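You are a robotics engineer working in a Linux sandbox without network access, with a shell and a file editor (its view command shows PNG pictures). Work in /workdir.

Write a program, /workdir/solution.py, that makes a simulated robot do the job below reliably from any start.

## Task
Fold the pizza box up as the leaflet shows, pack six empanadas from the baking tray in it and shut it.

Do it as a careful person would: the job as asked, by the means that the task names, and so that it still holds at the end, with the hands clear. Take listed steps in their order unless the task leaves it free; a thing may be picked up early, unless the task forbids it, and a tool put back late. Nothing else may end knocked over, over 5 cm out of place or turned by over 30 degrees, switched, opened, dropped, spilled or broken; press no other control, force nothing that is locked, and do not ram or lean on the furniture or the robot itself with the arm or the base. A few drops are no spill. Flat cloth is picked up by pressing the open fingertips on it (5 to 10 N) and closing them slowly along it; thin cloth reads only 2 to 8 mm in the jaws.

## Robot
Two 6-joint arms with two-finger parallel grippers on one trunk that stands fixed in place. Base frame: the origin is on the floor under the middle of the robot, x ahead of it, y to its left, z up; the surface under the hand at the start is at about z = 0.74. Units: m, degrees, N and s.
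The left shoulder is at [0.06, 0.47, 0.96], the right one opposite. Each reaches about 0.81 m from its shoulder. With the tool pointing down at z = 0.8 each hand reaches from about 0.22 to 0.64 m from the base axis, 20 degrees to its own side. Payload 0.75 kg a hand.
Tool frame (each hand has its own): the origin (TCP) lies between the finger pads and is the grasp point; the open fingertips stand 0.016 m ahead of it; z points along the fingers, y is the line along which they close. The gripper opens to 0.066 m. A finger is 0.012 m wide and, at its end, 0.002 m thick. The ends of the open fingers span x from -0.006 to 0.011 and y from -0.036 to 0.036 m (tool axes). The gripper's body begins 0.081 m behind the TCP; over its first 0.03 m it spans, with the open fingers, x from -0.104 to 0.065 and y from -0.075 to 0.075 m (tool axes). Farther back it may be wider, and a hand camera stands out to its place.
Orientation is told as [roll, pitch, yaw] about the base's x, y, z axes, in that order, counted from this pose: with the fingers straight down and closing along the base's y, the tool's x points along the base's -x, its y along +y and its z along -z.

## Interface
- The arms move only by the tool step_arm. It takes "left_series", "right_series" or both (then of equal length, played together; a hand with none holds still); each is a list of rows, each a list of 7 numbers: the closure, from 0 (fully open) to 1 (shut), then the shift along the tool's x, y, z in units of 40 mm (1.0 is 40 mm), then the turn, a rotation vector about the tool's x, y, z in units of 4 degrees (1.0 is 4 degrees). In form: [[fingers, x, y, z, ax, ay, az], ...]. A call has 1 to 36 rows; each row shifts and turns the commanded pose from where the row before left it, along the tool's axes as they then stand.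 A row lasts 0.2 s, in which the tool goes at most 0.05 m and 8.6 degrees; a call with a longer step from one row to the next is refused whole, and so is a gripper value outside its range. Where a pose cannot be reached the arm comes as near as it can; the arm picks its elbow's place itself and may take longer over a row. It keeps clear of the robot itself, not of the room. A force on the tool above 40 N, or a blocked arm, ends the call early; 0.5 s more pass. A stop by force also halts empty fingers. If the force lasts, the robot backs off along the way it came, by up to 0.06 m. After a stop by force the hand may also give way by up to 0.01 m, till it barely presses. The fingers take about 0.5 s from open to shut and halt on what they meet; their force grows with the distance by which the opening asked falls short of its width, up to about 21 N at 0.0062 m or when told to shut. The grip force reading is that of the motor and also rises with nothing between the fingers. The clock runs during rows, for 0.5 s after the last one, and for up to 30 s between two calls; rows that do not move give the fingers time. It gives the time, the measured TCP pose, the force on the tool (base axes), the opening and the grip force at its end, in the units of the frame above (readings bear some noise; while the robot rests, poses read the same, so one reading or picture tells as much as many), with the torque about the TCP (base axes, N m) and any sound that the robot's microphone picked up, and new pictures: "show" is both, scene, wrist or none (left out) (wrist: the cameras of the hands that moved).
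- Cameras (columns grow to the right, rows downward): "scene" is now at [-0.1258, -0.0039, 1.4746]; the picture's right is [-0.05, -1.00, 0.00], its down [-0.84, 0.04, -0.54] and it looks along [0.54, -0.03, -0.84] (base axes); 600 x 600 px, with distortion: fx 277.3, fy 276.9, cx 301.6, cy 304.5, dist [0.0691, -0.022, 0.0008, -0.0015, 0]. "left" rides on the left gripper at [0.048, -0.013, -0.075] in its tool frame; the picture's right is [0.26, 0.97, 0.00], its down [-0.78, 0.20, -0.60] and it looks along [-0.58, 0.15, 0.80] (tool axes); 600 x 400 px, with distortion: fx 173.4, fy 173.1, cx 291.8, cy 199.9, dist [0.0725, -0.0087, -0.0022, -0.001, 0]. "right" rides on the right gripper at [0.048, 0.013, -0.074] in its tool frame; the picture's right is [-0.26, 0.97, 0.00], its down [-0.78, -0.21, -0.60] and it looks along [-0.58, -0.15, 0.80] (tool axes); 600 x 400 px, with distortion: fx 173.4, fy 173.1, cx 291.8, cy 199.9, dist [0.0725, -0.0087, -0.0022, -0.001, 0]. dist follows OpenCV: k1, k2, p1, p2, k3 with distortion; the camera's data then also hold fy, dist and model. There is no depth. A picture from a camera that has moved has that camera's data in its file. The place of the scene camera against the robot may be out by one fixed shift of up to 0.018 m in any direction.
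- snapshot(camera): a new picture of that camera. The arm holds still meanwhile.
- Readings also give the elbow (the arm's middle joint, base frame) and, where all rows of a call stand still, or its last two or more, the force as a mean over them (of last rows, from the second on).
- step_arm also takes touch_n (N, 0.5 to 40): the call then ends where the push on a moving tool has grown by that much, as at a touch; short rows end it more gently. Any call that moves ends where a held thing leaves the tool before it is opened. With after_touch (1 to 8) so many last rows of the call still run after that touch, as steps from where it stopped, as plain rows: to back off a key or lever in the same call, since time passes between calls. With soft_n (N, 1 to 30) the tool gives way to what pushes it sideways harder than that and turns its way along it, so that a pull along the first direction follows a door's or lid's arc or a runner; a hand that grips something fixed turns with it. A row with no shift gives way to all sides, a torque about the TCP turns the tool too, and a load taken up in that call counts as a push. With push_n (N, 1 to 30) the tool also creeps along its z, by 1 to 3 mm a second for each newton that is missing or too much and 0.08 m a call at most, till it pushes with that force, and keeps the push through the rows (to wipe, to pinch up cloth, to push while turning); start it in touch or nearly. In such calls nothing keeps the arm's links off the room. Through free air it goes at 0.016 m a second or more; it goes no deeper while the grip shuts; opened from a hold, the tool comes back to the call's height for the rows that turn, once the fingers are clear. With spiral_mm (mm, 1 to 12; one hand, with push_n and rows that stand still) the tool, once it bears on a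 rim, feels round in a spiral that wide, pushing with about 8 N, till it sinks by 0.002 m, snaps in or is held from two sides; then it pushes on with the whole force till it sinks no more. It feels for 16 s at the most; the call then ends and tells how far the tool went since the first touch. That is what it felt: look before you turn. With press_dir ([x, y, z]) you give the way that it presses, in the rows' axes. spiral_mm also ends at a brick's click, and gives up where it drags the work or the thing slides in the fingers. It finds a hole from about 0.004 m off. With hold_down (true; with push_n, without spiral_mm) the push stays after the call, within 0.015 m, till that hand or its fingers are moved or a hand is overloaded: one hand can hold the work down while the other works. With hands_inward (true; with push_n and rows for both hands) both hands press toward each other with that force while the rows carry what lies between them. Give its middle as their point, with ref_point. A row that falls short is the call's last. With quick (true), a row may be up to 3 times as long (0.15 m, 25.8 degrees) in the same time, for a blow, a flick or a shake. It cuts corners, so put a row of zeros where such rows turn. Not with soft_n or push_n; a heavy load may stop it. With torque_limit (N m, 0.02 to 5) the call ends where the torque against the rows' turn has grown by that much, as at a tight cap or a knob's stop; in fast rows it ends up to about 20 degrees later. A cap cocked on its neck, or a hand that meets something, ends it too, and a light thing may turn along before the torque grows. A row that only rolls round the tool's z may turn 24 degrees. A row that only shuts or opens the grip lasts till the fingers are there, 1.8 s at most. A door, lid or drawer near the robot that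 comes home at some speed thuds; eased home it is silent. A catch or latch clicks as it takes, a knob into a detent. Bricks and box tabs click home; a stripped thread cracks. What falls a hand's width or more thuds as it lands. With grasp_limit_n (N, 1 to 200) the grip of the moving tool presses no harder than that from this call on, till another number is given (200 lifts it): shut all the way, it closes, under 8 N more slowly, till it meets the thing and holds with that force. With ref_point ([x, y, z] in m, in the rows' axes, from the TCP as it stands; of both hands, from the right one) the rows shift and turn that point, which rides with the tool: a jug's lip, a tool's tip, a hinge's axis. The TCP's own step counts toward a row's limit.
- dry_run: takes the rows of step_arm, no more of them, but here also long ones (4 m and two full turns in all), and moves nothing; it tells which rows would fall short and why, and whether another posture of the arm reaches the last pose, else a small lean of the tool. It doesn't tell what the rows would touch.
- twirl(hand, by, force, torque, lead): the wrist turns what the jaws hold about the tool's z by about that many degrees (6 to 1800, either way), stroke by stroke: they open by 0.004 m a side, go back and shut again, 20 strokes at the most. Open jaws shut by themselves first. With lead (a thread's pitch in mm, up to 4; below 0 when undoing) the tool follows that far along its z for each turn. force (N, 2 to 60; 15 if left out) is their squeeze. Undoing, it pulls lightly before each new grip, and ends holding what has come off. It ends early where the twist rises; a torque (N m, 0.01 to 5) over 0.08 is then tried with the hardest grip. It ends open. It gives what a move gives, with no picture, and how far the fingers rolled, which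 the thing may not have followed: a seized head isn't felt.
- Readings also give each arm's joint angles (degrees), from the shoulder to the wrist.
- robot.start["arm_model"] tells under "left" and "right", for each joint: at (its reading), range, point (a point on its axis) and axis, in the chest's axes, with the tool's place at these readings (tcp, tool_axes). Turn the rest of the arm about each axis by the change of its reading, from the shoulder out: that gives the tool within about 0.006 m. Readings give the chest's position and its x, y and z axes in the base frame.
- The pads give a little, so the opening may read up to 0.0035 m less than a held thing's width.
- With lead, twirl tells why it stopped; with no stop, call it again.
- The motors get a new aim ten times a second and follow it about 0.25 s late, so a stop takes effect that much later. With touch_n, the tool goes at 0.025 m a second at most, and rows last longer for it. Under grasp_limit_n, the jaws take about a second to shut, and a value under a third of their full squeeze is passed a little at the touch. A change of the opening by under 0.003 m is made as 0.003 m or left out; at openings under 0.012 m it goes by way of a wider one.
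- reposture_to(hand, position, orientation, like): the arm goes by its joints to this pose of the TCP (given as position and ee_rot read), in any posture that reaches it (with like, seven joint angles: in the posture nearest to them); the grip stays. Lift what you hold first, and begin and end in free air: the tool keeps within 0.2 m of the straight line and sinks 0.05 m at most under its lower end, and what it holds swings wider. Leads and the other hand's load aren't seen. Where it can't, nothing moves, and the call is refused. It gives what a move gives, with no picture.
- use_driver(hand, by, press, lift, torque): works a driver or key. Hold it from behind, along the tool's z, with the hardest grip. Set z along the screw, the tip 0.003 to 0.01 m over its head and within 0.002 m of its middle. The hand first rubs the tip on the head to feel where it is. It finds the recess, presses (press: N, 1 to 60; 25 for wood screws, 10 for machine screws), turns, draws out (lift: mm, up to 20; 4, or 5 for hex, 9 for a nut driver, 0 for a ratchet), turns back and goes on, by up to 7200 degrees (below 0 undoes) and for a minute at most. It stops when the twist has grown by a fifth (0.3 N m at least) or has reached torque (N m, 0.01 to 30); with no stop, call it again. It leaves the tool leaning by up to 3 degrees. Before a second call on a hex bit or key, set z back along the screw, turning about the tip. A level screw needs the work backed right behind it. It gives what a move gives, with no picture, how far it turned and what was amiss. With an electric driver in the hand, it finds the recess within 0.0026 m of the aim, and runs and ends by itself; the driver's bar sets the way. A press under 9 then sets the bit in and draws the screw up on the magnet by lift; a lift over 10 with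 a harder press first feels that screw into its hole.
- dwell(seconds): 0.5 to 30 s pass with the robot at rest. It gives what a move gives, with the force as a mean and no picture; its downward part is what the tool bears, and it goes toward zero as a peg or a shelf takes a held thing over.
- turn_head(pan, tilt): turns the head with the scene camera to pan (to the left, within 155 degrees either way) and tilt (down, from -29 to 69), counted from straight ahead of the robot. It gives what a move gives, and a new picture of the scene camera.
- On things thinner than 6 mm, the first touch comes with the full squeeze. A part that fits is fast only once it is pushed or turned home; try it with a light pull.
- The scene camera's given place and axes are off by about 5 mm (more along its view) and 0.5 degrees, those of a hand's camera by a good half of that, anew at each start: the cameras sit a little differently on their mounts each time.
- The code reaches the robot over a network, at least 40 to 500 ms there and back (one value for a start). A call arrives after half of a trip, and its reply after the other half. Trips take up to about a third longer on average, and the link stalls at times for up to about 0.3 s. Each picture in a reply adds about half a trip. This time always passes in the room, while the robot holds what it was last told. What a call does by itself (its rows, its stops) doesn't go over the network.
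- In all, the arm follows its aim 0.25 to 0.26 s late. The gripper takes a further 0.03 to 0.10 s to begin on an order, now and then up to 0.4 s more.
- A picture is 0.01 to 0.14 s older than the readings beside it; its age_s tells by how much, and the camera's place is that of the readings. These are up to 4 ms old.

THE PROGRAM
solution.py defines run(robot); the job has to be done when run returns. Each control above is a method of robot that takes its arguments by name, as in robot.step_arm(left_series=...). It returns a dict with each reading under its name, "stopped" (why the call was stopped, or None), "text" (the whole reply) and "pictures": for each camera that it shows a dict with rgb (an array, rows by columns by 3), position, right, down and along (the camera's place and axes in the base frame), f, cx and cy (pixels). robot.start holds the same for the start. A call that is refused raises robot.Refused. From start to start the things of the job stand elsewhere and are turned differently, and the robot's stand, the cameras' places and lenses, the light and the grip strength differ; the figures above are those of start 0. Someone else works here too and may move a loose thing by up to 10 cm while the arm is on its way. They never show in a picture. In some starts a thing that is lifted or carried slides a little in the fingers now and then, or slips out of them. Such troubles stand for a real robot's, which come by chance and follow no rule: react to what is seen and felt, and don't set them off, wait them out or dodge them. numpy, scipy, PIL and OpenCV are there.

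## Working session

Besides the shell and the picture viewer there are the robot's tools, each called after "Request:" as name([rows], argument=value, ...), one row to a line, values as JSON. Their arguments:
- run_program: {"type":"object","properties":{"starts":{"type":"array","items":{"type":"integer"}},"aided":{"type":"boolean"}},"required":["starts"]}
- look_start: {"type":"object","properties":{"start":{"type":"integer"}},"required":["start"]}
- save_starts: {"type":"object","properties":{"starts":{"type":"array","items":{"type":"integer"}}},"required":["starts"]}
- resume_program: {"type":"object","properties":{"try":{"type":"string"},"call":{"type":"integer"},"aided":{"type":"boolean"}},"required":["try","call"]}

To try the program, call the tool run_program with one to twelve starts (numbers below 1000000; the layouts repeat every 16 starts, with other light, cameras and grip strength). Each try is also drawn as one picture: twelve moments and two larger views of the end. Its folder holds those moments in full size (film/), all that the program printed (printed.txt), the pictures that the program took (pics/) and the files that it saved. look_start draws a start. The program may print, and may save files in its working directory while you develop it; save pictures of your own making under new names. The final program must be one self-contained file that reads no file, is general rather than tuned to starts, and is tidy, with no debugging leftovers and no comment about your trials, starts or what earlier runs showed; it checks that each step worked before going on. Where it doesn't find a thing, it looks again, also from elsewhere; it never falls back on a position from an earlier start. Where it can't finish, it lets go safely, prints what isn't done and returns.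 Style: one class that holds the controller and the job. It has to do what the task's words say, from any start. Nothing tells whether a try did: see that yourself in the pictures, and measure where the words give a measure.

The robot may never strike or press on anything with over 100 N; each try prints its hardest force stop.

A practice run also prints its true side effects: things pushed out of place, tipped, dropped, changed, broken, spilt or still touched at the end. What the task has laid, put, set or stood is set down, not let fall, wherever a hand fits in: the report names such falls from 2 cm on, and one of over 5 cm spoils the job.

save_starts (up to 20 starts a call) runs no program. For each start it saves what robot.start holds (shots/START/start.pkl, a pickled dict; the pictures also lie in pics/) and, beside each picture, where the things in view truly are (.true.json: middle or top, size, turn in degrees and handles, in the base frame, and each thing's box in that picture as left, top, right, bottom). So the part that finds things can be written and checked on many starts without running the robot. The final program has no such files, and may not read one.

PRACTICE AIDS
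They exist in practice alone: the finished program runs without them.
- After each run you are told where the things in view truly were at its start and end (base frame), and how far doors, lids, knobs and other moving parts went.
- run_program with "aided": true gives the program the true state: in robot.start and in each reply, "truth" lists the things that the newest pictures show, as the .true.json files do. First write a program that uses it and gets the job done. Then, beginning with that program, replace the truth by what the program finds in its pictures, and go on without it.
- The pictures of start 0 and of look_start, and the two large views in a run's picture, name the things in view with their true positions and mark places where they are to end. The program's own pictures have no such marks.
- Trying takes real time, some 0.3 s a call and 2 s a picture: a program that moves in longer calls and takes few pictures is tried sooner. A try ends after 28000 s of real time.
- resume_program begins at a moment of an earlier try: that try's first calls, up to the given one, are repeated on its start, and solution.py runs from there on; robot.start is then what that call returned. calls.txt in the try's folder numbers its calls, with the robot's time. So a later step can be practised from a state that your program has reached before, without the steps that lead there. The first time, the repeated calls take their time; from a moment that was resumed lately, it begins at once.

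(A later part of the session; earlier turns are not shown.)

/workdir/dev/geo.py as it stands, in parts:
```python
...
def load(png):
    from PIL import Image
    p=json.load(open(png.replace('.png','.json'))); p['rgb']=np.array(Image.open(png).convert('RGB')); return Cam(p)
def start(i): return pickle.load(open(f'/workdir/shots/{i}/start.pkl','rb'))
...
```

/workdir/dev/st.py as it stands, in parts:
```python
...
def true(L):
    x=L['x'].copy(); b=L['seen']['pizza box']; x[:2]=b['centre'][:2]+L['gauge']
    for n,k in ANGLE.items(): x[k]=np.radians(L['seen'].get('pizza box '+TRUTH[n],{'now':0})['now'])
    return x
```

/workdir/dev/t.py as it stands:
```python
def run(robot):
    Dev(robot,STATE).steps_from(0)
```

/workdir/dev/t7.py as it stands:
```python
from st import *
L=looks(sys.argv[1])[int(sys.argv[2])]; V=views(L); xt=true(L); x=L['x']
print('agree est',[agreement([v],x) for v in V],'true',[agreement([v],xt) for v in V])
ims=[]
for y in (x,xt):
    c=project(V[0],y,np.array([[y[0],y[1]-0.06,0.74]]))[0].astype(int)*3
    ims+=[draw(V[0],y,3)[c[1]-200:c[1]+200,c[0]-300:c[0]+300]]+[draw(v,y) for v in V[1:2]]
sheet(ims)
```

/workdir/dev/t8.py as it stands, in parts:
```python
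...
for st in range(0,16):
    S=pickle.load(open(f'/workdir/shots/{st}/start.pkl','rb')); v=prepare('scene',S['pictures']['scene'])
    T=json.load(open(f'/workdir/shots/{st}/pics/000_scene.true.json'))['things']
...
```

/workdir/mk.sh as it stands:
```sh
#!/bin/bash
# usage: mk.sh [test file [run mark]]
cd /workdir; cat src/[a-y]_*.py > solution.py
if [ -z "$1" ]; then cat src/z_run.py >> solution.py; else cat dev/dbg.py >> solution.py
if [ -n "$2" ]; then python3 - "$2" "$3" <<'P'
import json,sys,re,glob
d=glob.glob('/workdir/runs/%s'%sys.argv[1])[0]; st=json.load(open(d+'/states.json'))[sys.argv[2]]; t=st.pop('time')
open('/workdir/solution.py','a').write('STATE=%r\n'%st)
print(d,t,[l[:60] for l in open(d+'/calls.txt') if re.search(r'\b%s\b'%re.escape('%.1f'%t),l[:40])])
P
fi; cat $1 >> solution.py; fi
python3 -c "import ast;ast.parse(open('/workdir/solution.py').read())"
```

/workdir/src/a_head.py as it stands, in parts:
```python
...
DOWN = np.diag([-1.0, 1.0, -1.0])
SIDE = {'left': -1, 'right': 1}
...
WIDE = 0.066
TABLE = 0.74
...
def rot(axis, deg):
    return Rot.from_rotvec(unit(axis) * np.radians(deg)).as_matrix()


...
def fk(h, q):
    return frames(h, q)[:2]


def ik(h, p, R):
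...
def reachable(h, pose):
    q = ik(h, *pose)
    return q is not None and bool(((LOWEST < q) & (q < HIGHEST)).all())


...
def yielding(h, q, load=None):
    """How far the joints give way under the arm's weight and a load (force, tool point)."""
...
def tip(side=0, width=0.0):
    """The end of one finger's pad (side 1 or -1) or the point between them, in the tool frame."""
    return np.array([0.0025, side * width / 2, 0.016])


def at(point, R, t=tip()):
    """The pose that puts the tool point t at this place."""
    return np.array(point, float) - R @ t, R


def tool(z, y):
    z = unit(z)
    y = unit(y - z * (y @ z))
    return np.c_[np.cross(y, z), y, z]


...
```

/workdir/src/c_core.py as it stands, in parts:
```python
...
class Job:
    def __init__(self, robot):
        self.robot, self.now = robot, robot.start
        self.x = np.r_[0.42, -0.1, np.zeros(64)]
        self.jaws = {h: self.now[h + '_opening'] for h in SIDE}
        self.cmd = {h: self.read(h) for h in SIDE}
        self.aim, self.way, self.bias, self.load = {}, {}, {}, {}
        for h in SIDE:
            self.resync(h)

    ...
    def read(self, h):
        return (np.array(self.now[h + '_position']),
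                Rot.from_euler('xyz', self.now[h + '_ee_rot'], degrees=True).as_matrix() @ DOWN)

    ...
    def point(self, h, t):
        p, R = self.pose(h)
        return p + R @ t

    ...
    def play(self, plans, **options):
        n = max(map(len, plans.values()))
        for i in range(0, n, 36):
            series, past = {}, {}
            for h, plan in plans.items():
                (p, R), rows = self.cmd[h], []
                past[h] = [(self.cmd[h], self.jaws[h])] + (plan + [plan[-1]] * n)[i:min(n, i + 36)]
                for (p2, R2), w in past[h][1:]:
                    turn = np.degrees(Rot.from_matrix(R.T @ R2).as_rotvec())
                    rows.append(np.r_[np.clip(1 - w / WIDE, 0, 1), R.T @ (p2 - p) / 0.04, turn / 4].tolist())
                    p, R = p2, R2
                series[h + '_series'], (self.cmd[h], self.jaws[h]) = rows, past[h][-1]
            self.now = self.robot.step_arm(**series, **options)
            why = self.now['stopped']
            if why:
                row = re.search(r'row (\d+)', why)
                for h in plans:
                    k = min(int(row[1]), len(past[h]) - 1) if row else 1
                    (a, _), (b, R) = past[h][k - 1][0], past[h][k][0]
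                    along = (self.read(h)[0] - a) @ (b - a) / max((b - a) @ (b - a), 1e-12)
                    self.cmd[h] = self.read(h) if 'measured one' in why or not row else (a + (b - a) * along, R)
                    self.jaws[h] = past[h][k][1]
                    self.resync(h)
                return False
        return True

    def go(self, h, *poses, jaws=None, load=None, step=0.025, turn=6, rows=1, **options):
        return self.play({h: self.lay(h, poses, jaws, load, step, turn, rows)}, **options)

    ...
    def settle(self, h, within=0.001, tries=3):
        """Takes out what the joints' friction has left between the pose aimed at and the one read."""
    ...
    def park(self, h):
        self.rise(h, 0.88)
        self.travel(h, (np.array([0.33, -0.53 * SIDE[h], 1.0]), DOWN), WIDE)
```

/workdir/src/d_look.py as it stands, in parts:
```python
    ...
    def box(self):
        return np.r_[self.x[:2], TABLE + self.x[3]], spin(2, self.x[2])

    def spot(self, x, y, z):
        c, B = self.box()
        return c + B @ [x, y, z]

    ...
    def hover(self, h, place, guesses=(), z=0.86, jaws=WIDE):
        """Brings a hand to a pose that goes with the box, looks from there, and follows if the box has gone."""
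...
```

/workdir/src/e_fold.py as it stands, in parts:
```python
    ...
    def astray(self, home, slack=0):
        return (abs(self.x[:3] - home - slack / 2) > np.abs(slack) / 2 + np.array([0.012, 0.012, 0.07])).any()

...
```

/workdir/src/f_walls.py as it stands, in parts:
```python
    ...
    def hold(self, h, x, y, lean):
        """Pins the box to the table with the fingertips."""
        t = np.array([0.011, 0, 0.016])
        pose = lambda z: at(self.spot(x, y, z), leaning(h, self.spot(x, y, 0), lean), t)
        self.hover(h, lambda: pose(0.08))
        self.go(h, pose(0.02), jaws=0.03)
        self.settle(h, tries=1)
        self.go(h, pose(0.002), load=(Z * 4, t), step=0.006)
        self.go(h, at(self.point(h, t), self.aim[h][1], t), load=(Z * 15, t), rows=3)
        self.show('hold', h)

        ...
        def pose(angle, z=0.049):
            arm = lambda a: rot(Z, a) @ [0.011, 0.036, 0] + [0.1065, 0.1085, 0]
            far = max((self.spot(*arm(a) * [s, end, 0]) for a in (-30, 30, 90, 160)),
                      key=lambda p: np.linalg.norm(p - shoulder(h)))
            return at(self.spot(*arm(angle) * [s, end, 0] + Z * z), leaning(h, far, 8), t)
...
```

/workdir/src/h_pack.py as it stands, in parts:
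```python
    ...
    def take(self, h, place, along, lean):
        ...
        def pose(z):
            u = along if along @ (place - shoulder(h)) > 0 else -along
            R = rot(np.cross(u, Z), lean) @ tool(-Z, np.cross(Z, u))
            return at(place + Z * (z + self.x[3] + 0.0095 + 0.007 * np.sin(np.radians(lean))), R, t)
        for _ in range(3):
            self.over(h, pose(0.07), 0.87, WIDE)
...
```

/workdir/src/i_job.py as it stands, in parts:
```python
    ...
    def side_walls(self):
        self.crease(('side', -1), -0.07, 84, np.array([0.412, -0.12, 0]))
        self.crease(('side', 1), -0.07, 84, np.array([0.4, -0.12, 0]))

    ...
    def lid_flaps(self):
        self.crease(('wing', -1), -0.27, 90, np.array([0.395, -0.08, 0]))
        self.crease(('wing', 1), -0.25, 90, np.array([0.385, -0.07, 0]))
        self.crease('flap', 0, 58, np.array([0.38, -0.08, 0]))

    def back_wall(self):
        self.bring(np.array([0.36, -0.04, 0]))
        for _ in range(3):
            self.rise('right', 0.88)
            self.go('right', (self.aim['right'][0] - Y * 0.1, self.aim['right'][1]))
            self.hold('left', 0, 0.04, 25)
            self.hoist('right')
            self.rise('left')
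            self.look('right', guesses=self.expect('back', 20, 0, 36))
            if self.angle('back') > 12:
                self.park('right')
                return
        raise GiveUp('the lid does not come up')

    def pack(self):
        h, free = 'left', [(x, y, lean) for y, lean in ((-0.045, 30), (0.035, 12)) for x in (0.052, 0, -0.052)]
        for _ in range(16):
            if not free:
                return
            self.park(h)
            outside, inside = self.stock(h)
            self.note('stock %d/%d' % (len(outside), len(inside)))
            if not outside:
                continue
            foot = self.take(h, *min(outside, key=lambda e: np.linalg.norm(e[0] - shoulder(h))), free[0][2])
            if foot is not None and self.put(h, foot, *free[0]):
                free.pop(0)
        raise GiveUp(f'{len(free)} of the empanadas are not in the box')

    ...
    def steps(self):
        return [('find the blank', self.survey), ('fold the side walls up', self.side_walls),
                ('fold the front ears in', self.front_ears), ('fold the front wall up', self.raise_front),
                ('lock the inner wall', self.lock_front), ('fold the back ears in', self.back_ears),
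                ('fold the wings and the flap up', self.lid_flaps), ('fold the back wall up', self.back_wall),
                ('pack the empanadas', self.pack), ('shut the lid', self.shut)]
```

```bash
cd /workdir; sed -i 's/np.array(\[0.012, 0.012, 0.07\])/np.array([0.012, 0.015, 0.07])/' src/e_fold.py; sed -i 's/\[0.412, -0.12, 0\]/[0.412, -0.11, 0]/; s/\[0.4, -0.12, 0\]/[0.4, -0.11, 0]/' src/i_job.py
cat > dev/mock.py <<'E'
import glob,sys,pickle,traceback,os
exec(''.join(open(f).read() for f in sorted(glob.glob('/workdir/src/[a-y]_*.py'))))
class Refused(Exception): pass
class Mock:
    Refused=Refused
    def __init__(s,st):
        s.start=pickle.load(open(f'/workdir/shots/{st}/start.pkl','rb')); s.now=dict(s.start); s.rows=0; s.calls=0; s.bad={}
        s.p={h:(np.array(s.now[h+'_position']),Rot.from_euler('xyz',s.now[h+'_ee_rot'],degrees=True).as_matrix()@DOWN) for h in SIDE}
    def out(s):
        for h in SIDE:
            q=ik(h,*s.p[h]); p,R=s.p[h] if q is None else fk(h,q+yielding(h,q))
            s.now[h+'_position']=p; s.now[h+'_ee_rot']=Rot.from_matrix(R@DOWN).as_euler('xyz',degrees=True)
        s.now['stopped']=None; s.now['text']=''; return dict(s.now)
    def flag(s,what):
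        st=[f.name for f in traceback.extract_stack() if f.name not in('<module>','step_arm','play','go','flag','<lambda>')]
        s.bad.setdefault('>'.join(st)+' '+what[0],what[1:])
    def step_arm(s,**k):
        s.calls+=1
        for h in SIDE:
            for r in k.get(h+'_series',[]):
                p,R=s.p[h]; r=np.array(r); assert np.linalg.norm(r[1:4])*0.04<=0.05 and np.linalg.norm(r[4:])*4<=8.6
                s.p[h]=p+R@r[1:4]*0.04,R@Rot.from_rotvec(np.radians(r[4:]*4)).as_matrix(); s.rows+=1
                s.now[h+'_opening']=max((1-r[0])*WIDE,s.floor())
                if not reachable(h,s.p[h]): q=ik(h,*s.p[h]); s.flag((h+' reach',s.p[h][0].round(3),None if q is None else np.degrees(q).round()))
                body=lambda h:s.p[h][0]-s.p[h][1][:,2]*0.11
                d=np.linalg.norm(body('left')-body('right'))
                if d<0.17: s.flag(('near',round(d,3)))
        return s.out()
    def floor(s):
        names=[f.name for f in traceback.extract_stack()]
        return 0.035 if {'take','put'}&set(names) else 0.002
    def turn_head(s,**k): pass
    def dwell(s,**k): return s.out()
class M(Job):
    def note(s,*a): pass
    show=probe=trail=spotted=note
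    def look(s,*h,guesses=()): s.n+=1+len(h); return True
    def view(s,name): s.n+=1; return name
    def survey(s):
        for h in SIDE: s.park(h)
    def lift(s,*a,**k): Job.lift(s,*a,**k); return 56
def pastries(view,x):
    T=json.load(open(f'/workdir/shots/{ST}/pics/000_scene.true.json'))['things']
    E=[(np.r_[t['centre'][:2],TABLE],rot(Z,t['yaw'])@X) for t in T if t['name']=='empanada']
    return [e for i,e in enumerate(E) if i not in GONE]
import json
for ST in map(int,sys.argv[1:]):
    r=Mock(ST); j=M(r); j.n=0; GONE=set(); j.x[:2]=0.43,-0.1
    def put(*a):
        ok=Job.put(j,*a); return ok
    take=j.take
    def take2(h,place,*a):
        f=take(h,place,*a); T=json.load(open(f'/workdir/shots/{ST}/pics/000_scene.true.json'))['things']
        GONE.add(int(np.argmin([np.linalg.norm(t['centre'][:2]-place[:2]) for t in T if t['name']=='empanada']))); return f
    j.take=take2
    for what,step in j.steps():
        try: step()
        except GiveUp as e: print(ST,'GIVEUP',what,e,[f.name+':%d'%f.lineno for f in traceback.extract_tb(e.__traceback__)][1:])
    print(ST,'calls',r.calls,'rows',r.rows,'pics',j.n)
    for k,v in r.bad.items(): print('  ',k,*v)
E
python3 dev/mock.py 0 7 9
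```

```text
0 calls 664 rows 2821 pics 119
   side_walls>crease>bend>bear>press right reach [ 0.316 -0.185  0.621] [ 38.  66. -11.  22.  67. -67.]
   side_walls>crease>bend>away>press right reach [ 0.32  -0.186  0.598] [ 35.  76. -24.  25.  79. -68.]
   side_walls>crease>bend>away right reach [ 0.322 -0.185  0.543] [ 36.  81. -27.  24.  69. -70.]
   side_walls>crease>lift>lift>bear>press right reach [ 0.491 -0.178  0.64 ] [ 34.  67. -29.   2.  57. -58.]
   side_walls>crease>lift>lift>away>press right reach [ 0.48  -0.182  0.586] [ 34.  72. -27.   0.  48. -57.]
   side_walls>crease>hover>over>rise right reach [ 0.509 -0.197  0.619] [ 31.  67. -23.   0.  44. -59.]
   front_ears>sweep near 0.169
   raise_front>lift>lift>bear>press left reach [0.341 0.073 0.588] [-55.  68. -17.  -0.  41. -53.]
   raise_front>lift>lift>away>press left reach [0.34  0.075 0.59 ] [-55.  67. -15.  -0.  39. -54.]
   raise_front>hold right reach [ 0.362 -0.133  0.829] [48. 18. 31. -0.  9.  0.]
   raise_front>hold>settle right reach [ 0.367 -0.137  0.788] [47. 25. 31.  0.  3.  0.]
   lock_front>park>rise right reach [ 0.362 -0.146  0.764] [ 47.  28.  32.  42.   1. -42.]
   lid_flaps>crease>bend>away right reach [ 0.29  -0.34   0.713] [ 30.  26.  50.  -0.  12. -61.]
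   lid_flaps>crease>bend>bear>press right reach [ 0.459 -0.336  0.623] [ 21.  52.  18. -35.  11. -35.]
   lid_flaps>crease>bend>away>press right reach [ 0.424 -0.343  0.443] [  29.   92.    4. -153.   48.   93.]
   lid_flaps>crease>hover>over>rise right reach [ 0.463 -0.344  0.517] [ 17.  72.  -5.   0.  22. -73.]
   lid_flaps>crease>flatten>bear>press right reach [ 0.448 -0.329  0.717] [ 25.  34.  31. -70.  10.   2.]
   lid_flaps>crease>flatten>away right reach [ 0.457 -0.329  0.645] [  23.   48.   25. -108.    8.   40.]
   lid_flaps>crease>lift>lift>away>press right reach [ 0.351 -0.437  0.66 ] [ 6. 39. 39.  2. 12.  4.]
7 calls 665 rows 2792 pics 119
   side_walls>crease>bend>bear>press right reach [ 0.316 -0.185  0.621] [ 38.  66. -11.  22.  67. -67.]
   side_walls>crease>bend>away>press right reach [ 0.32  -0.186  0.598] [ 35.  76. -24.  25.  79. -68.]
   side_walls>crease>bend>away right reach [ 0.322 -0.185  0.543] [ 36.  81. -27.  24.  69. -70.]
   side_walls>crease>lift>lift>bear>press right reach [ 0.491 -0.178  0.64 ] [ 34.  67. -29.   2.  57. -58.]
   side_walls>crease>lift>lift>away>press right reach [ 0.48  -0.182  0.586] [ 34.  72. -27.   0.  48. -57.]
   side_walls>crease>hover>over>rise right reach [ 0.509 -0.197  0.619] [ 31.  67. -23.   0.  44. -59.]
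   front_ears>sweep near 0.169
   raise_front>lift>lift>bear>press left reach [0.341 0.073 0.588] [-55.  68. -17.  -0.  41. -53.]
   raise_front>lift>lift>away>press left reach [0.34  0.075 0.59 ] [-55.  67. -15.  -0.  39. -54.]
   raise_front>hold right reach [ 0.362 -0.133  0.829] [48. 18. 31. -0.  9.  0.]
   raise_front>hold>settle right reach [ 0.367 -0.137  0.788] [47. 25. 31.  0.  3.  0.]
   lock_front>park>rise right reach [ 0.362 -0.146  0.764] [ 47.  28.  32.  42.   1. -42.]
   lid_flaps>crease>bend>away right reach [ 0.29  -0.34   0.713] [ 30.  26.  50.  -0.  12. -61.]
   lid_flaps>crease>bend>bear>press right reach [ 0.459 -0.336  0.623] [ 21.  52.  18. -35.  11. -35.]
   lid_flaps>crease>bend>away>press right reach [ 0.424 -0.343  0.443] [  29.   92.    4. -153.   48.   93.]
   lid_flaps>crease>hover>over>rise right reach [ 0.463 -0.344  0.517] [ 17.  72.  -5.   0.  22. -73.]
   lid_flaps>crease>flatten>bear>press right reach [ 0.448 -0.329  0.717] [ 25.  34.  31. -70.  10.   2.]
   lid_flaps>crease>flatten>away right reach [ 0.457 -0.329  0.645] [  23.   48.   25. -108.    8.   40.]
   lid_flaps>crease>lift>lift>away>press right reach [ 0.351 -0.437  0.66 ] [ 6. 39. 39.  2. 12.  4.]
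   pack>take2>take left reach [0.328 0.306 0.821] [ -39.    3.   59.   93.   12. -114.]
   pack>take2>take>rise left reach [0.329 0.304 0.818] [ -39.    4.   59.  102.   12. -123.]
9 calls 664 rows 2773 pics 119
   side_walls>crease>bend>bear>press right reach [ 0.316 -0.185  0.621] [ 38.  66. -11.  22.  67. -67.]
   side_walls>crease>bend>away>press right reach [ 0.32  -0.186  0.598] [ 35.  76. -24.  25.  79. -68.]
   side_walls>crease>bend>away right reach [ 0.322 -0.185  0.543] [ 36.  81. -27.  24.  69. -70.]
   side_walls>crease>lift>lift>bear>press right reach [ 0.491 -0.178  0.64 ] [ 34.  67. -29.   2.  57. -58.]
   side_walls>crease>lift>lift>away>press right reach [ 0.48  -0.182  0.586] [ 34.  72. -27.   0.  48. -57.]
   side_walls>crease>hover>over>rise right reach [ 0.509 -0.197  0.619] [ 31.  67. -23.   0.  44. -59.]
   front_ears>sweep near 0.169
   raise_front>lift>lift>bear>press left reach [0.341 0.073 0.588] [-55.  68. -17.  -0.  41. -53.]
   raise_front>lift>lift>away>press left reach [0.34  0.075 0.59 ] [-55.  67. -15.  -0.  39. -54.]
   raise_front>hold right reach [ 0.362 -0.133  0.829] [48. 18. 31. -0.  9.  0.]
   raise_front>hold>settle right reach [ 0.367 -0.137  0.788] [47. 25. 31.  0.  3.  0.]
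   lock_front>park>rise right reach [ 0.362 -0.146  0.764] [ 47.  28.  32.  42.   1. -42.]
   lid_flaps>crease>bend>away right reach [ 0.29  -0.34   0.713] [ 30.  26.  50.  -0.  12. -61.]
   lid_flaps>crease>bend>bear>press right reach [ 0.459 -0.336  0.623] [ 21.  52.  18. -35.  11. -35.]
   lid_flaps>crease>bend>away>press right reach [ 0.424 -0.343  0.443] [  29.   92.    4. -153.   48.   93.]
   lid_flaps>crease>hover>over>rise right reach [ 0.463 -0.344  0.517] [ 17.  72.  -5.   0.  22. -73.]
   lid_flaps>crease>flatten>bear>press right reach [ 0.448 -0.329  0.717] [ 25.  34.  31. -70.  10.   2.]
   lid_flaps>crease>flatten>away right reach [ 0.457 -0.329  0.645] [  23.   48.   25. -108.    8.   40.]
   lid_flaps>crease>lift>lift>away>press right reach [ 0.351 -0.437  0.66 ] [ 6. 39. 39.  2. 12.  4.]
```

```bash
cd /workdir; python3 - <<'E'
p='src/f_walls.py'; s=open(p).read()
old=s[s.index("        t = np.array([0.011, 0, 0.016])"):s.index("        self.show('hold', h)")]
new='''        pose = lambda z: at(self.spot(x, y, z), rot(X, SIDE[h] * lean) @ self.box()[1] @ DOWN)
        self.hover(h, lambda: pose(0.08))
        self.go(h, pose(0.02), jaws=0)
        self.settle(h, tries=1)
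        self.go(h, pose(0.003), load=(Z * 4, tip()), step=0.006)
        self.go(h, at(self.point(h, tip()), self.aim[h][1]), load=(Z * 15, tip()), rows=3)
'''
s=s.replace(old,new); open(p,'w').write(s)
p='src/h_pack.py'; s=open(p).read()
s=s.replace('''            R = rot(np.cross(u, Z), lean) @ tool(-Z, np.cross(Z, u))
            return at(place + Z * (z + self.x[3] + 0.0095 + 0.007 * np.sin(np.radians(lean))), R, t)
''','''            poses = [at(place + Z * (self.x[3] + 0.0095 + 0.007 * np.sin(np.radians(a))),
                        rot(np.cross(u, Z), a) @ tool(-Z, np.cross(Z, u)), t) for a in (lean, lean - 10, lean + 12, lean + 24)]
            p, R = next((p for p in poses if all(reachable(h, (p[0] + Z * k, p[1])) for k in (0, 0.12))), poses[0])
            return p + Z * z, R
''')
open(p,'w').write(s)
p='src/i_job.py'; s=open(p).read()
s=s.replace("((-0.045, 30), (0.035, 12))","((-0.045, 20), (0.035, 8))").replace("[0.36, -0.04, 0]","[0.355, -0.015, 0]")
open(p,'w').write(s)
p='dev/mock.py'; s=open(p).read()
s=s.replace("            s.now[h+'_position']=p;","            low=min((p+R@tip(k,s.now[h+'_opening']))[2] for k in(1,-1)); p=p+Z*max(0,TABLE+0.002-low)\n            s.now[h+'_position']=p;")
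open(p,'w').write(s)
E
python3 dev/mock.py 0 2 3 4 5 6 7 8 9 10 11 12 13 14 15 | sort | uniq -c | sort -rn | head -40
```

```text
     15    lid_flaps>crease>flatten>bear>press right reach [ 0.442 -0.327  0.754] [ 26.  27.  37. -84.  12.  18.]
     15    lid_flaps>crease>flatten>away>press right reach [ 0.436 -0.332  0.766] [ 25.  24.  37. -54.  12. -13.]
     15    lid_flaps>crease>bend>bear>press right reach [ 0.457 -0.332  0.75 ] [ 24.  29.  33. -74.  11.   5.]
     15    front_ears>sweep near 0.168
      1 9 calls 640 rows 2614 pics 119
      1 8 calls 640 rows 2613 pics 119
      1 7 calls 641 rows 2612 pics 119
      1 6 calls 640 rows 2600 pics 119
      1 5 calls 645 rows 2687 pics 119
      1 4 calls 641 rows 2615 pics 119
      1 3 calls 641 rows 2617 pics 119
      1 2 calls 643 rows 2608 pics 119
      1 15 calls 642 rows 2661 pics 119
      1 14 calls 643 rows 2672 pics 119
      1 13 calls 643 rows 2649 pics 119
      1 12 calls 641 rows 2622 pics 119
      1 11 calls 642 rows 2696 pics 119
      1 10 calls 644 rows 2635 pics 119
      1 0 calls 642 rows 2645 pics 119
```

```bash
cd /workdir; sed -i 's/\[0.395, -0.08, 0\]/[0.395, -0.05, 0]/; s/\[0.385, -0.07, 0\]/[0.385, -0.04, 0]/; s/\[0.38, -0.08, 0\]/[0.365, -0.04, 0]/' src/i_job.py; python3 dev/mock.py 0; ./mk.sh dev/t.py
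```

```text
0 calls 642 rows 2646 pics 119
   front_ears>sweep near 0.168
```

Request:
run_program(starts=[21,23], aided=true)

```text
start 21: the program ran to its end; ended at 422 s after 348 calls; force stops 1, the hardest at 40 N; side effects: pizza box front is still touched; pizza box inner is still touched; picture: runs/074_start21/film.png
truly, at the start (base frame, m): pizza box middle [0.43, -0.1, 0.741], turned -180.0 degrees; empanada middle [0.523, 0.365, 0.757], turned -126.0 degrees; pizza box inside top [0.43, -0.102, 0.743], turned -180.0 degrees; empanada middle [0.408, 0.237, 0.757], turned -139.0 degrees; empanada middle [0.466, 0.416, 0.757], turned -137.0 degrees; empanada middle [0.351, 0.287, 0.757], turned 45.0 degrees; empanada middle [0.465, 0.301, 0.757], turned 52.0 degrees; empanada middle [0.409, 0.351, 0.757], turned -129.0 degrees; pizza box right front ear middle [0.299, 0.037, 0.741], turned to -0.0 degrees (shut 90.0, open 0.0); pizza box front wall middle [0.43, 0.036, 0.741], turned to -0.0 degrees (shut 90.0, open 0.0); pizza box wall top middle [0.43, 0.064, 0.741], turned to 0.0 degrees (shut 90.0, open 0.0); pizza box right side middle [0.299, -0.1, 0.741], turned to 0.0 degrees (shut 90.0, open 0.0); pizza box inner wall middle [0.43, 0.091, 0.741], turned to 0.0 degrees (shut 90.0, open 0.0); baking tray middle [0.437, 0.326, 0.746], turned 138.0 degrees; pizza box left front ear middle [0.561, 0.037, 0.741], turned to -0.0 degrees (shut 90.0, open 0.0); pizza box left side middle [0.561, -0.1, 0.741], turned to 0.0 degrees (shut 90.0, open 0.0)
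truly, at the end (base frame, m): pizza box middle [0.368, -0.13, 0.741], turned 178.0 degrees; pizza box inside top [0.368, -0.132, 0.743], turned 178.0 degrees; empanada middle [0.408, 0.237, 0.757], turned -139.0 degrees; empanada middle [0.466, 0.416, 0.757], turned -137.0 degrees; empanada middle [0.351, 0.287, 0.757], turned 45.0 degrees; empanada middle [0.465, 0.301, 0.757], turned 52.0 degrees; empanada middle [0.409, 0.351, 0.757], turned -129.0 degrees; pizza box inner wall middle [0.374, 0.058, 0.755], turned to 14.7 degrees (shut 90.0, open 0.0); pizza box wall top middle [0.374, 0.034, 0.742], turned to 14.7 degrees (shut 90.0, open 0.0); pizza box front wall middle [0.373, 0.006, 0.741], turned to -0.2 degrees (shut 90.0, open 0.0); pizza box right front ear middle [0.291, -0.019, 0.769], turned to 90.7 degrees (shut 90.0, open 0.0); pizza box left front ear middle [0.456, -0.023, 0.772], turned to 86.7 degrees (shut 90.0, open 0.0); pizza box right side middle [0.259, -0.126, 0.766], turned to 83.0 degrees (shut 90.0, open 0.0); pizza box left side middle [0.481, -0.133, 0.766], turned to 76.6 degrees (shut 90.0, open 0.0); pizza box lid flap middle [0.356, -0.523, 0.741], turned to 0.1 degrees (shut 90.0, open 0.0); pizza box lid middle [0.36, -0.397, 0.741], turned to -0.0 degrees (shut 90.0, open 0.0)
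truly, parts that move: pizza box right front ear turns from 90 (shut) to 0 (open) degrees: -0 at the start, -13.8 to 169.6 on the way, 90.7 at the end; pizza box front wall turns from 90 (shut) to 0 (open) degrees: -0 at the start, -0.2 to 0.4 on the way, -0.2 at the end; pizza box wall top turns from 90 (shut) to 0 (open) degrees: 0 at the start, 0 to 14.7 on the way, 14.7 at the end; pizza box right side turns from 90 (shut) to 0 (open) degrees: 0 at the start, 0 to 142.7 on the way, 83 at the end; pizza box inner wall turns from 90 (shut) to 0 (open) degrees: 0 at the start, 0 to 14.7 on the way, 14.7 at the end; pizza box left front ear turns from 90 (shut) to 0 (open) degrees: -0 at the start, -5.9 to 164.5 on the way, 86.7 at the end; pizza box left side turns from 90 (shut) to 0 (open) degrees: 0 at the start, 0 to 138.6 on the way, 76.6 at the end; pizza box right back ear turns from 90 (shut) to 0 (open) degrees: 0 at the start, -14 to 0.3 on the way, -0.7 at the end

start 23: the program ran to its end; ended at 227 s after 157 calls; force stops 1, the hardest at 40 N; side effects: pizza box is still touched; picture: runs/074_start23/film.png
truly, at the start (base frame, m): pizza box middle [0.38, -0.15, 0.741], turned -180.0 degrees; empanada middle [0.4, 0.216, 0.757], turned -8.0 degrees; pizza box inside top [0.38, -0.152, 0.743], turned -180.0 degrees; empanada middle [0.485, 0.199, 0.757], turned 174.0 degrees; empanada middle [0.5, 0.273, 0.757], turned 163.0 degrees; empanada middle [0.316, 0.233, 0.757], turned 161.0 degrees; empanada middle [0.331, 0.307, 0.757], turned -15.0 degrees; empanada middle [0.416, 0.29, 0.757], turned 171.0 degrees; pizza box front wall middle [0.38, -0.014, 0.741], turned to -0.0 degrees (shut 90.0, open 0.0); pizza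 box wall top middle [0.38, 0.014, 0.741], turned to 0.0 degrees (shut 90.0, open 0.0); pizza box right front ear middle [0.249, -0.013, 0.741], turned to -0.0 degrees (shut 90.0, open 0.0); pizza box inner wall middle [0.38, 0.041, 0.741], turned to 0.0 degrees (shut 90.0, open 0.0); pizza box right side middle [0.249, -0.15, 0.741], turned to 0.0 degrees (shut 90.0, open 0.0); pizza box left front ear middle [0.511, -0.013, 0.741], turned to -0.0 degrees (shut 90.0, open 0.0); baking tray middle [0.408, 0.253, 0.746], turned 78.0 degrees; pizza box left side middle [0.511, -0.15, 0.741], turned to 0.0 degrees (shut 90.0, open 0.0)
truly, at the end (base frame, m): pizza box middle [0.398, -0.624, 1.066], turned 94.0 degrees; empanada middle [0.4, 0.216, 0.757], turned -8.0 degrees; pizza box inside top [0.396, -0.622, 1.067], turned 94.0 degrees; empanada middle [0.485, 0.199, 0.757], turned 174.0 degrees; empanada middle [0.5, 0.273, 0.757], turned 163.0 degrees; empanada middle [0.316, 0.233, 0.757], turned 161.0 degrees; empanada middle [0.331, 0.307, 0.757], turned -15.0 degrees; empanada middle [0.416, 0.29, 0.757], turned 171.0 degrees; pizza box right back ear middle [0.257, -0.549, 0.968], turned to 0.2 degrees (shut 90.0, open 0.0); pizza box right side middle [0.393, -0.546, 0.963], turned to 22.9 degrees (shut 90.0, open 0.0); pizza box back wall middle [0.262, -0.627, 1.07], turned to -2.9 degrees (shut 90.0, open 0.0); pizza box right lid wing middle [0.123, -0.574, 0.967], turned to 0.1 degrees (shut 90.0, open 0.0); pizza box right front ear middle [0.53, -0.543, 0.958], turned to 0.1 degrees (shut 90.0, open 0.0); pizza box lid middle [0.132, -0.639, 1.069], turned to -2.1 degrees (shut 90.0, open 0.0); pizza box front wall middle [0.534, -0.621, 1.061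], turned to 0.2 degrees (shut 90.0, open 0.0); pizza box left back ear middle [0.268, -0.697, 1.181], turned to 0.2 degrees (shut 90.0, open 0.0)
truly, parts that move: pizza box front wall turns from 90 (shut) to 0 (open) degrees: -0 at the start, -0 to 0.4 on the way, 0.2 at the end; pizza box wall top turns from 90 (shut) to 0 (open) degrees: 0 at the start, 0 to 0 on the way, -0 at the end; pizza box right front ear turns from 90 (shut) to 0 (open) degrees: -0 at the start, -0 to 0.1 on the way, 0.1 at the end; pizza box inner wall turns from 90 (shut) to 0 (open) degrees: 0 at the start, 0 to 0 on the way, 0 at the end; pizza box right side turns from 90 (shut) to 0 (open) degrees: 0 at the start, 0 to 52.6 on the way, 22.9 at the end; pizza box left front ear turns from 90 (shut) to 0 (open) degrees: -0 at the start, -0 to -0 on the way, -0 at the end; pizza box left side turns from 90 (shut) to 0 (open) degrees: 0 at the start, 0 to 0.1 on the way, 0.1 at the end; pizza box back wall turns from 90 (shut) to 0 (open) degrees: -0 at the start, -3.1 to 0.5 on the way, -2.9 at the end
```

```bash
cd /workdir; cut -c1-300 runs/074_start21/log.txt; echo; cut -c1-400 runs/074_start23/log.txt
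```

```text
survey [ 7.8 -0.9] [ 1.1  0.  -0.3 -2.6 -0.9  0.4] [ 0.2 -0.1  0.1 -0.7 -2.3 -3.1] [ 1.8 -0.3 -1.7] [-0.6  1.  -0.4] [  1.2  -9.6 -13.6] 0.7
   
== 0 t=87.8
L0 t94 r0.80 (438 -101 0.1) e(0 0 0) 
    d15 2:0/14/32,13/1 5:-0/27/33,14/2 9:-1/26/33,14/3 13:-2/20/32,16/5 18:-2/16/32,15/7 24:-3/13/30,15/7 31:-3/9/28,15/8 >>['slip'] 38:-9/0/12,-3/3 [20 12,2]
L1 t118 r0.77 (453 -98 0.4) e(2 1 0) s-=16[20]
    >>['slip'] 73:-5/2/11,-6/2 [74 1,-1]
L2 t139 r0.77 (464 -98 0.2) e(1 0 0) s-=38[40]
    >>['slip'] 149:-0/4/15,15/0 [136 5,2]
L3 t169 r0.73 (491 -91 -0.2) e(5 2 -0) s-=73[78]
    dragged r tip (-77 -75 3) err (2 -2 -0) F (9 4 2) w60.2/60 g1
L4 t184 r0.69 (409 -113 0.2) e(1 1 0) 
    >>['slip'] 149:-0/6/13,6/4 [143 -2,-1]
L5 t210 r0.74 (433 -112 -0.0) e(-1 -0 -0) s-=82[83]
L6 t215 r0.77 (434 -111 -0.1) e(-1 1 -0) 
    dragged r tip (1 -52 3) err (-2 -3 0) F (6 2 0) w60.2/60 g1
L7 t228 r0.78 (400 -114 -0.2) e(-0 0 -0) 
    d16 2:-0/16/20,16/-1 5:-5/6/18,17/2 9:-5/5/21,15/0 13:-5/4/19,16/1 18:-10/0/20,13/2 [4 -8,-1]
L8 t247 r0.80 (390 -115 -0.1) e(-1 -0 -0) s+=4[4]
    d14 2:-0/16/22,18/3 5:-3/11/20,17/3 9:-3/11/20,17/3 13:-3/9/21,17/4 18:-4/12/21,17/5 24:-4/10/21,14/4 31:-4/7/19,15/5 38:-5/6/18,13/5 >>['slip'] 45:-10/0/14,10/-0 [23 -17,-2]
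L9 t273 r0.75 (371 -117 -0.5) e(-1 0 0) s+=24[23]
    >>['slip'] 82:-4/2/13,10/2 [80 -1,-1]
L10 t295 r0.66 (359 -118 -0.4) e(0 -1 1) s+=44[42]
    149:-2/7/12,8/2 [139 -2,-0]
L11 t318 r0.59 (339 -119 -0.6) e(6 1 0) s+=86[77]
   
== 1 t=318.3
    dragged r tip (77 -39 3) err (-2 6 0) F (4 11 14) w60.0/60 g0
L12 t329 r0.61 (373 -117 -0.2) e(-1 1 1) s+=86[76]
L13 t332 r0.58 (377 -118 -0.4) e(3 -0 1) s+=82[76]
    clamp r tip (108 -84 17) err (-0 1 -1) F (8 5 5) w1.9/0 g28
L14 t343 l0.64 (377 -117 0.0) e(-0 0 0) 
    [164 0,-1]
L15 t355 l0.59 (376 -118 0.2) e(-2 1 0) fe+=85[87]
L16 t362 r0.63 (376 -120 -0.1) e(-0 -1 -0) s+=85[77]
    clamp r tip (-109 -84 16) err (-0 1 -2) F (-1 -1 10) w1.9/0 g28
L17 t371 l0.66 (373 -118 -0.2) e(-1 1 -0) s+=84[77]
    [166 3,-3]
L18 t381 l0.64 (375 -121 -1.3) e(-1 0 -0) s+=83[77] fe-=82[85]
    [170 1,-0]
L19 t393 l0.61 (375 -121 -1.2) e(0 -0 -0) s+=82[77] fe-=91[91]
   
== 2 t=396.9
L20 t401 l0.67 (374 -121 -1.4) e(-1 -0 -0) s+=82[77]
GIVEUP fold the front wall up a place is out of reach
    >>['FORCE'] d4 2:-3/9/26,16/3 5:-3/8/24,15/4 9:-3/14/25,18/5 13:-4/12/24,18/6 18:-4/12/24,18/7 24:-4/10/24,19/6

survey [4.2 0.5] [ 1.  -0.2  0.6 -2.  -0.9  6.8] [-0.5  0.  -0.2  1.4 -0.7  0.1] [-2.4 -1.4 -0.2] [ 1.6  0.9 -4.5] [ 7.5  6.3 -6.8] -0.2
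   
== 0 t=92.7
L0 t97 r0.83 (384 -148 -0.0) e(0 1 -0) 
    dragged r tip (28 -14 4) err (3 -2 -0) F (-3 -7 20) w59.8/60 g0
L1 t112 r0.76 (415 -112 -0.8) e(0 2 0) 
    d12 2:-0/19/35,15/2 5:-0/32/34,14/3 9:-5/9/30,12/5 13:-5/8/30,13/5 18:-5/9/31,14/6 24:-9/0/27,11/7 [4 3,-2]
L2 t134 r0.75 (418 -112 -0.9) e(0 1 0) s-=8[4]
    >>['FORCE'] d13 2:-6/1/24,12/3 [7 4,-1]
L3 t151 r0.75 (426 -111 -1.1) e(0 1 -0) s-=8[7]
    64:-9/0/22,8/8 [23 2,-2]
L4 t173 r0.12* (426 -111 -1.1) e(31 0 -0) s-=31[23]
L5 t177 r0.14* (426 -111 -1.1) e(35 0 -1) s-=31[23]
L6 t182 r0.08* (426 -111 -1.1) e(28 511 88) s-=31[23]
L7 t188 r0.16* (426 -111 -1.1) e(36 -2 -1) s-=31[23]
L8 t191 r0.18* (426 -111 -1.1) e(37 -2 -2) s-=31[23]
L9 t197 r0.07* (426 -111 -1.1) e(24 511 87) s-=31[23]
L10 t203 r0.09* (426 -111 -1.1) e(37 -4 -2) s-=31[23]
L11 t206 r0.16* (426 -111 -1.1) e(38 -3 -3) s-=31[23]
L12 t211 r0.11* (426 -111 -1.1) e(27 510 86) s-=31[23]
L13 t217 r0.14* (426 -111 -1.1) e(37 -7 -4) s-=31[23]
L14 t221 r0.16* (426 -111 -1.1) e(39 -5 -5) s-=31[23]
L15 t226 r0.09* (426 -111 -1.1) e(24 512 85) s-=31[23]
GIVEUP fold the side walls up the box is not where it should be
   
```

View /workdir/runs/074_start23/film.png

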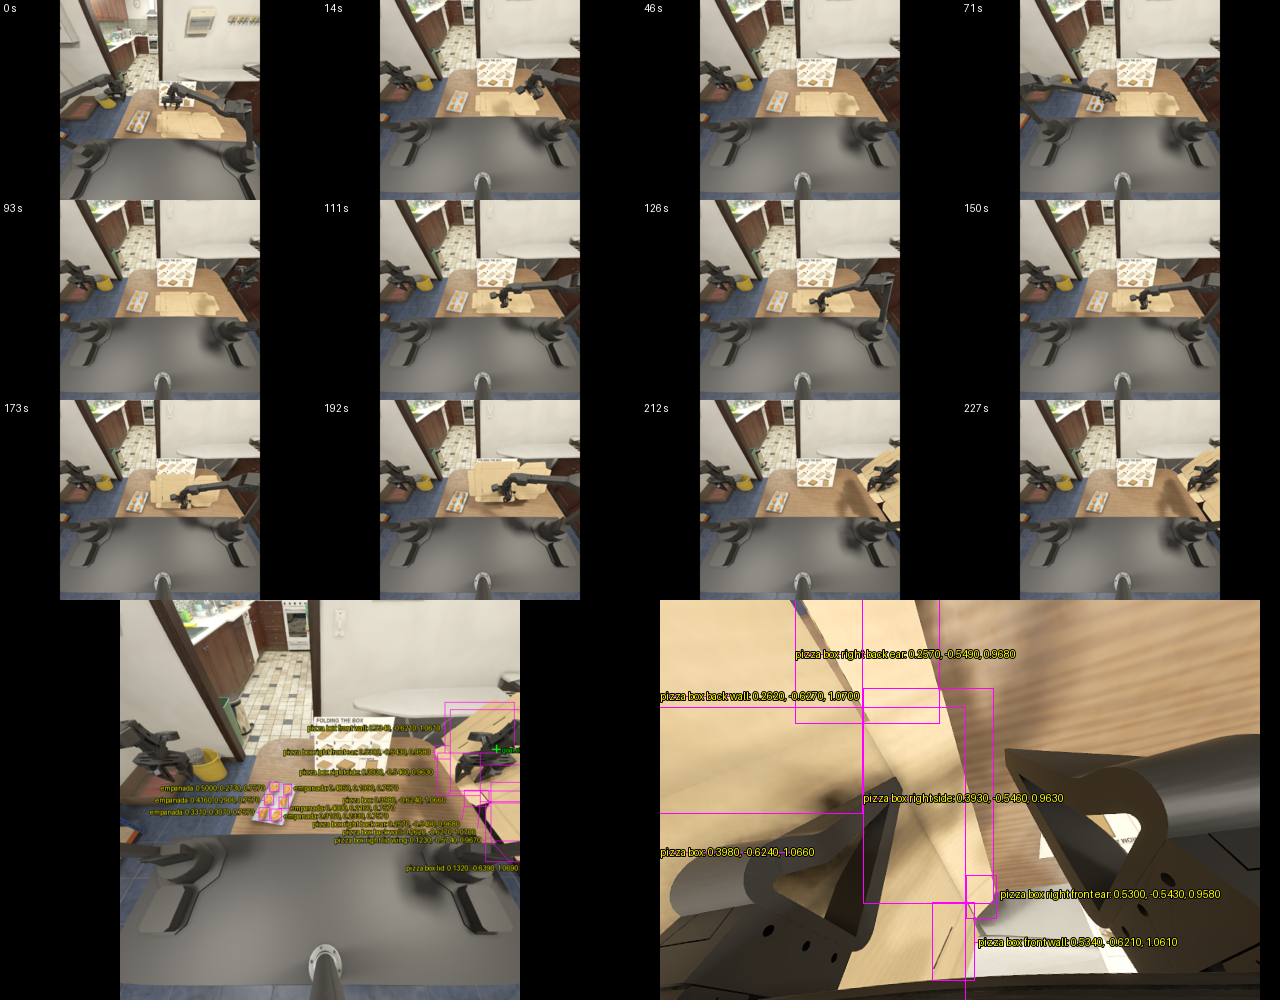

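```bash
cd /workdir/dev; python3 t7.py 074_start21 11; sed -n '1,12p' ../runs/074_start23/calls.txt | cut -c1-150; grep -n snapshot ../runs/074_start23/calls.txt | sed -n '20,32p' | cut -c1-100
```

```text
agree est [np.float64(29.118280500519077), np.float64(19.361077917252317)] true [np.float64(38.81062880761247), np.float64(6.4522960406752805)]
1 1.8 s step_arm
2 6.1 s step_arm
3 7.3 s turn_head
4 7.7 s snapshot
5 10.2 s step_arm
6 10.3 s snapshot
7 13.7 s step_arm
8 13.8 s snapshot
9 16.9 s step_arm
10 17.0 s snapshot
11 18.6 s step_arm
12 18.7 s snapshot
43:43 83.5 s snapshot
45:45 86.9 s snapshot
48:48 92.8 s snapshot
51:51 97.3 s snapshot
52:52 97.5 s snapshot
63:63 111.8 s snapshot
64:64 112.1 s snapshot
80:80 129.3 s snapshot
85:85 134.6 s snapshot
86:86 134.8 s snapshot
97:97 146.7 s snapshot
102:102 151.5 s snapshot
103:103 151.8 s snapshot
```

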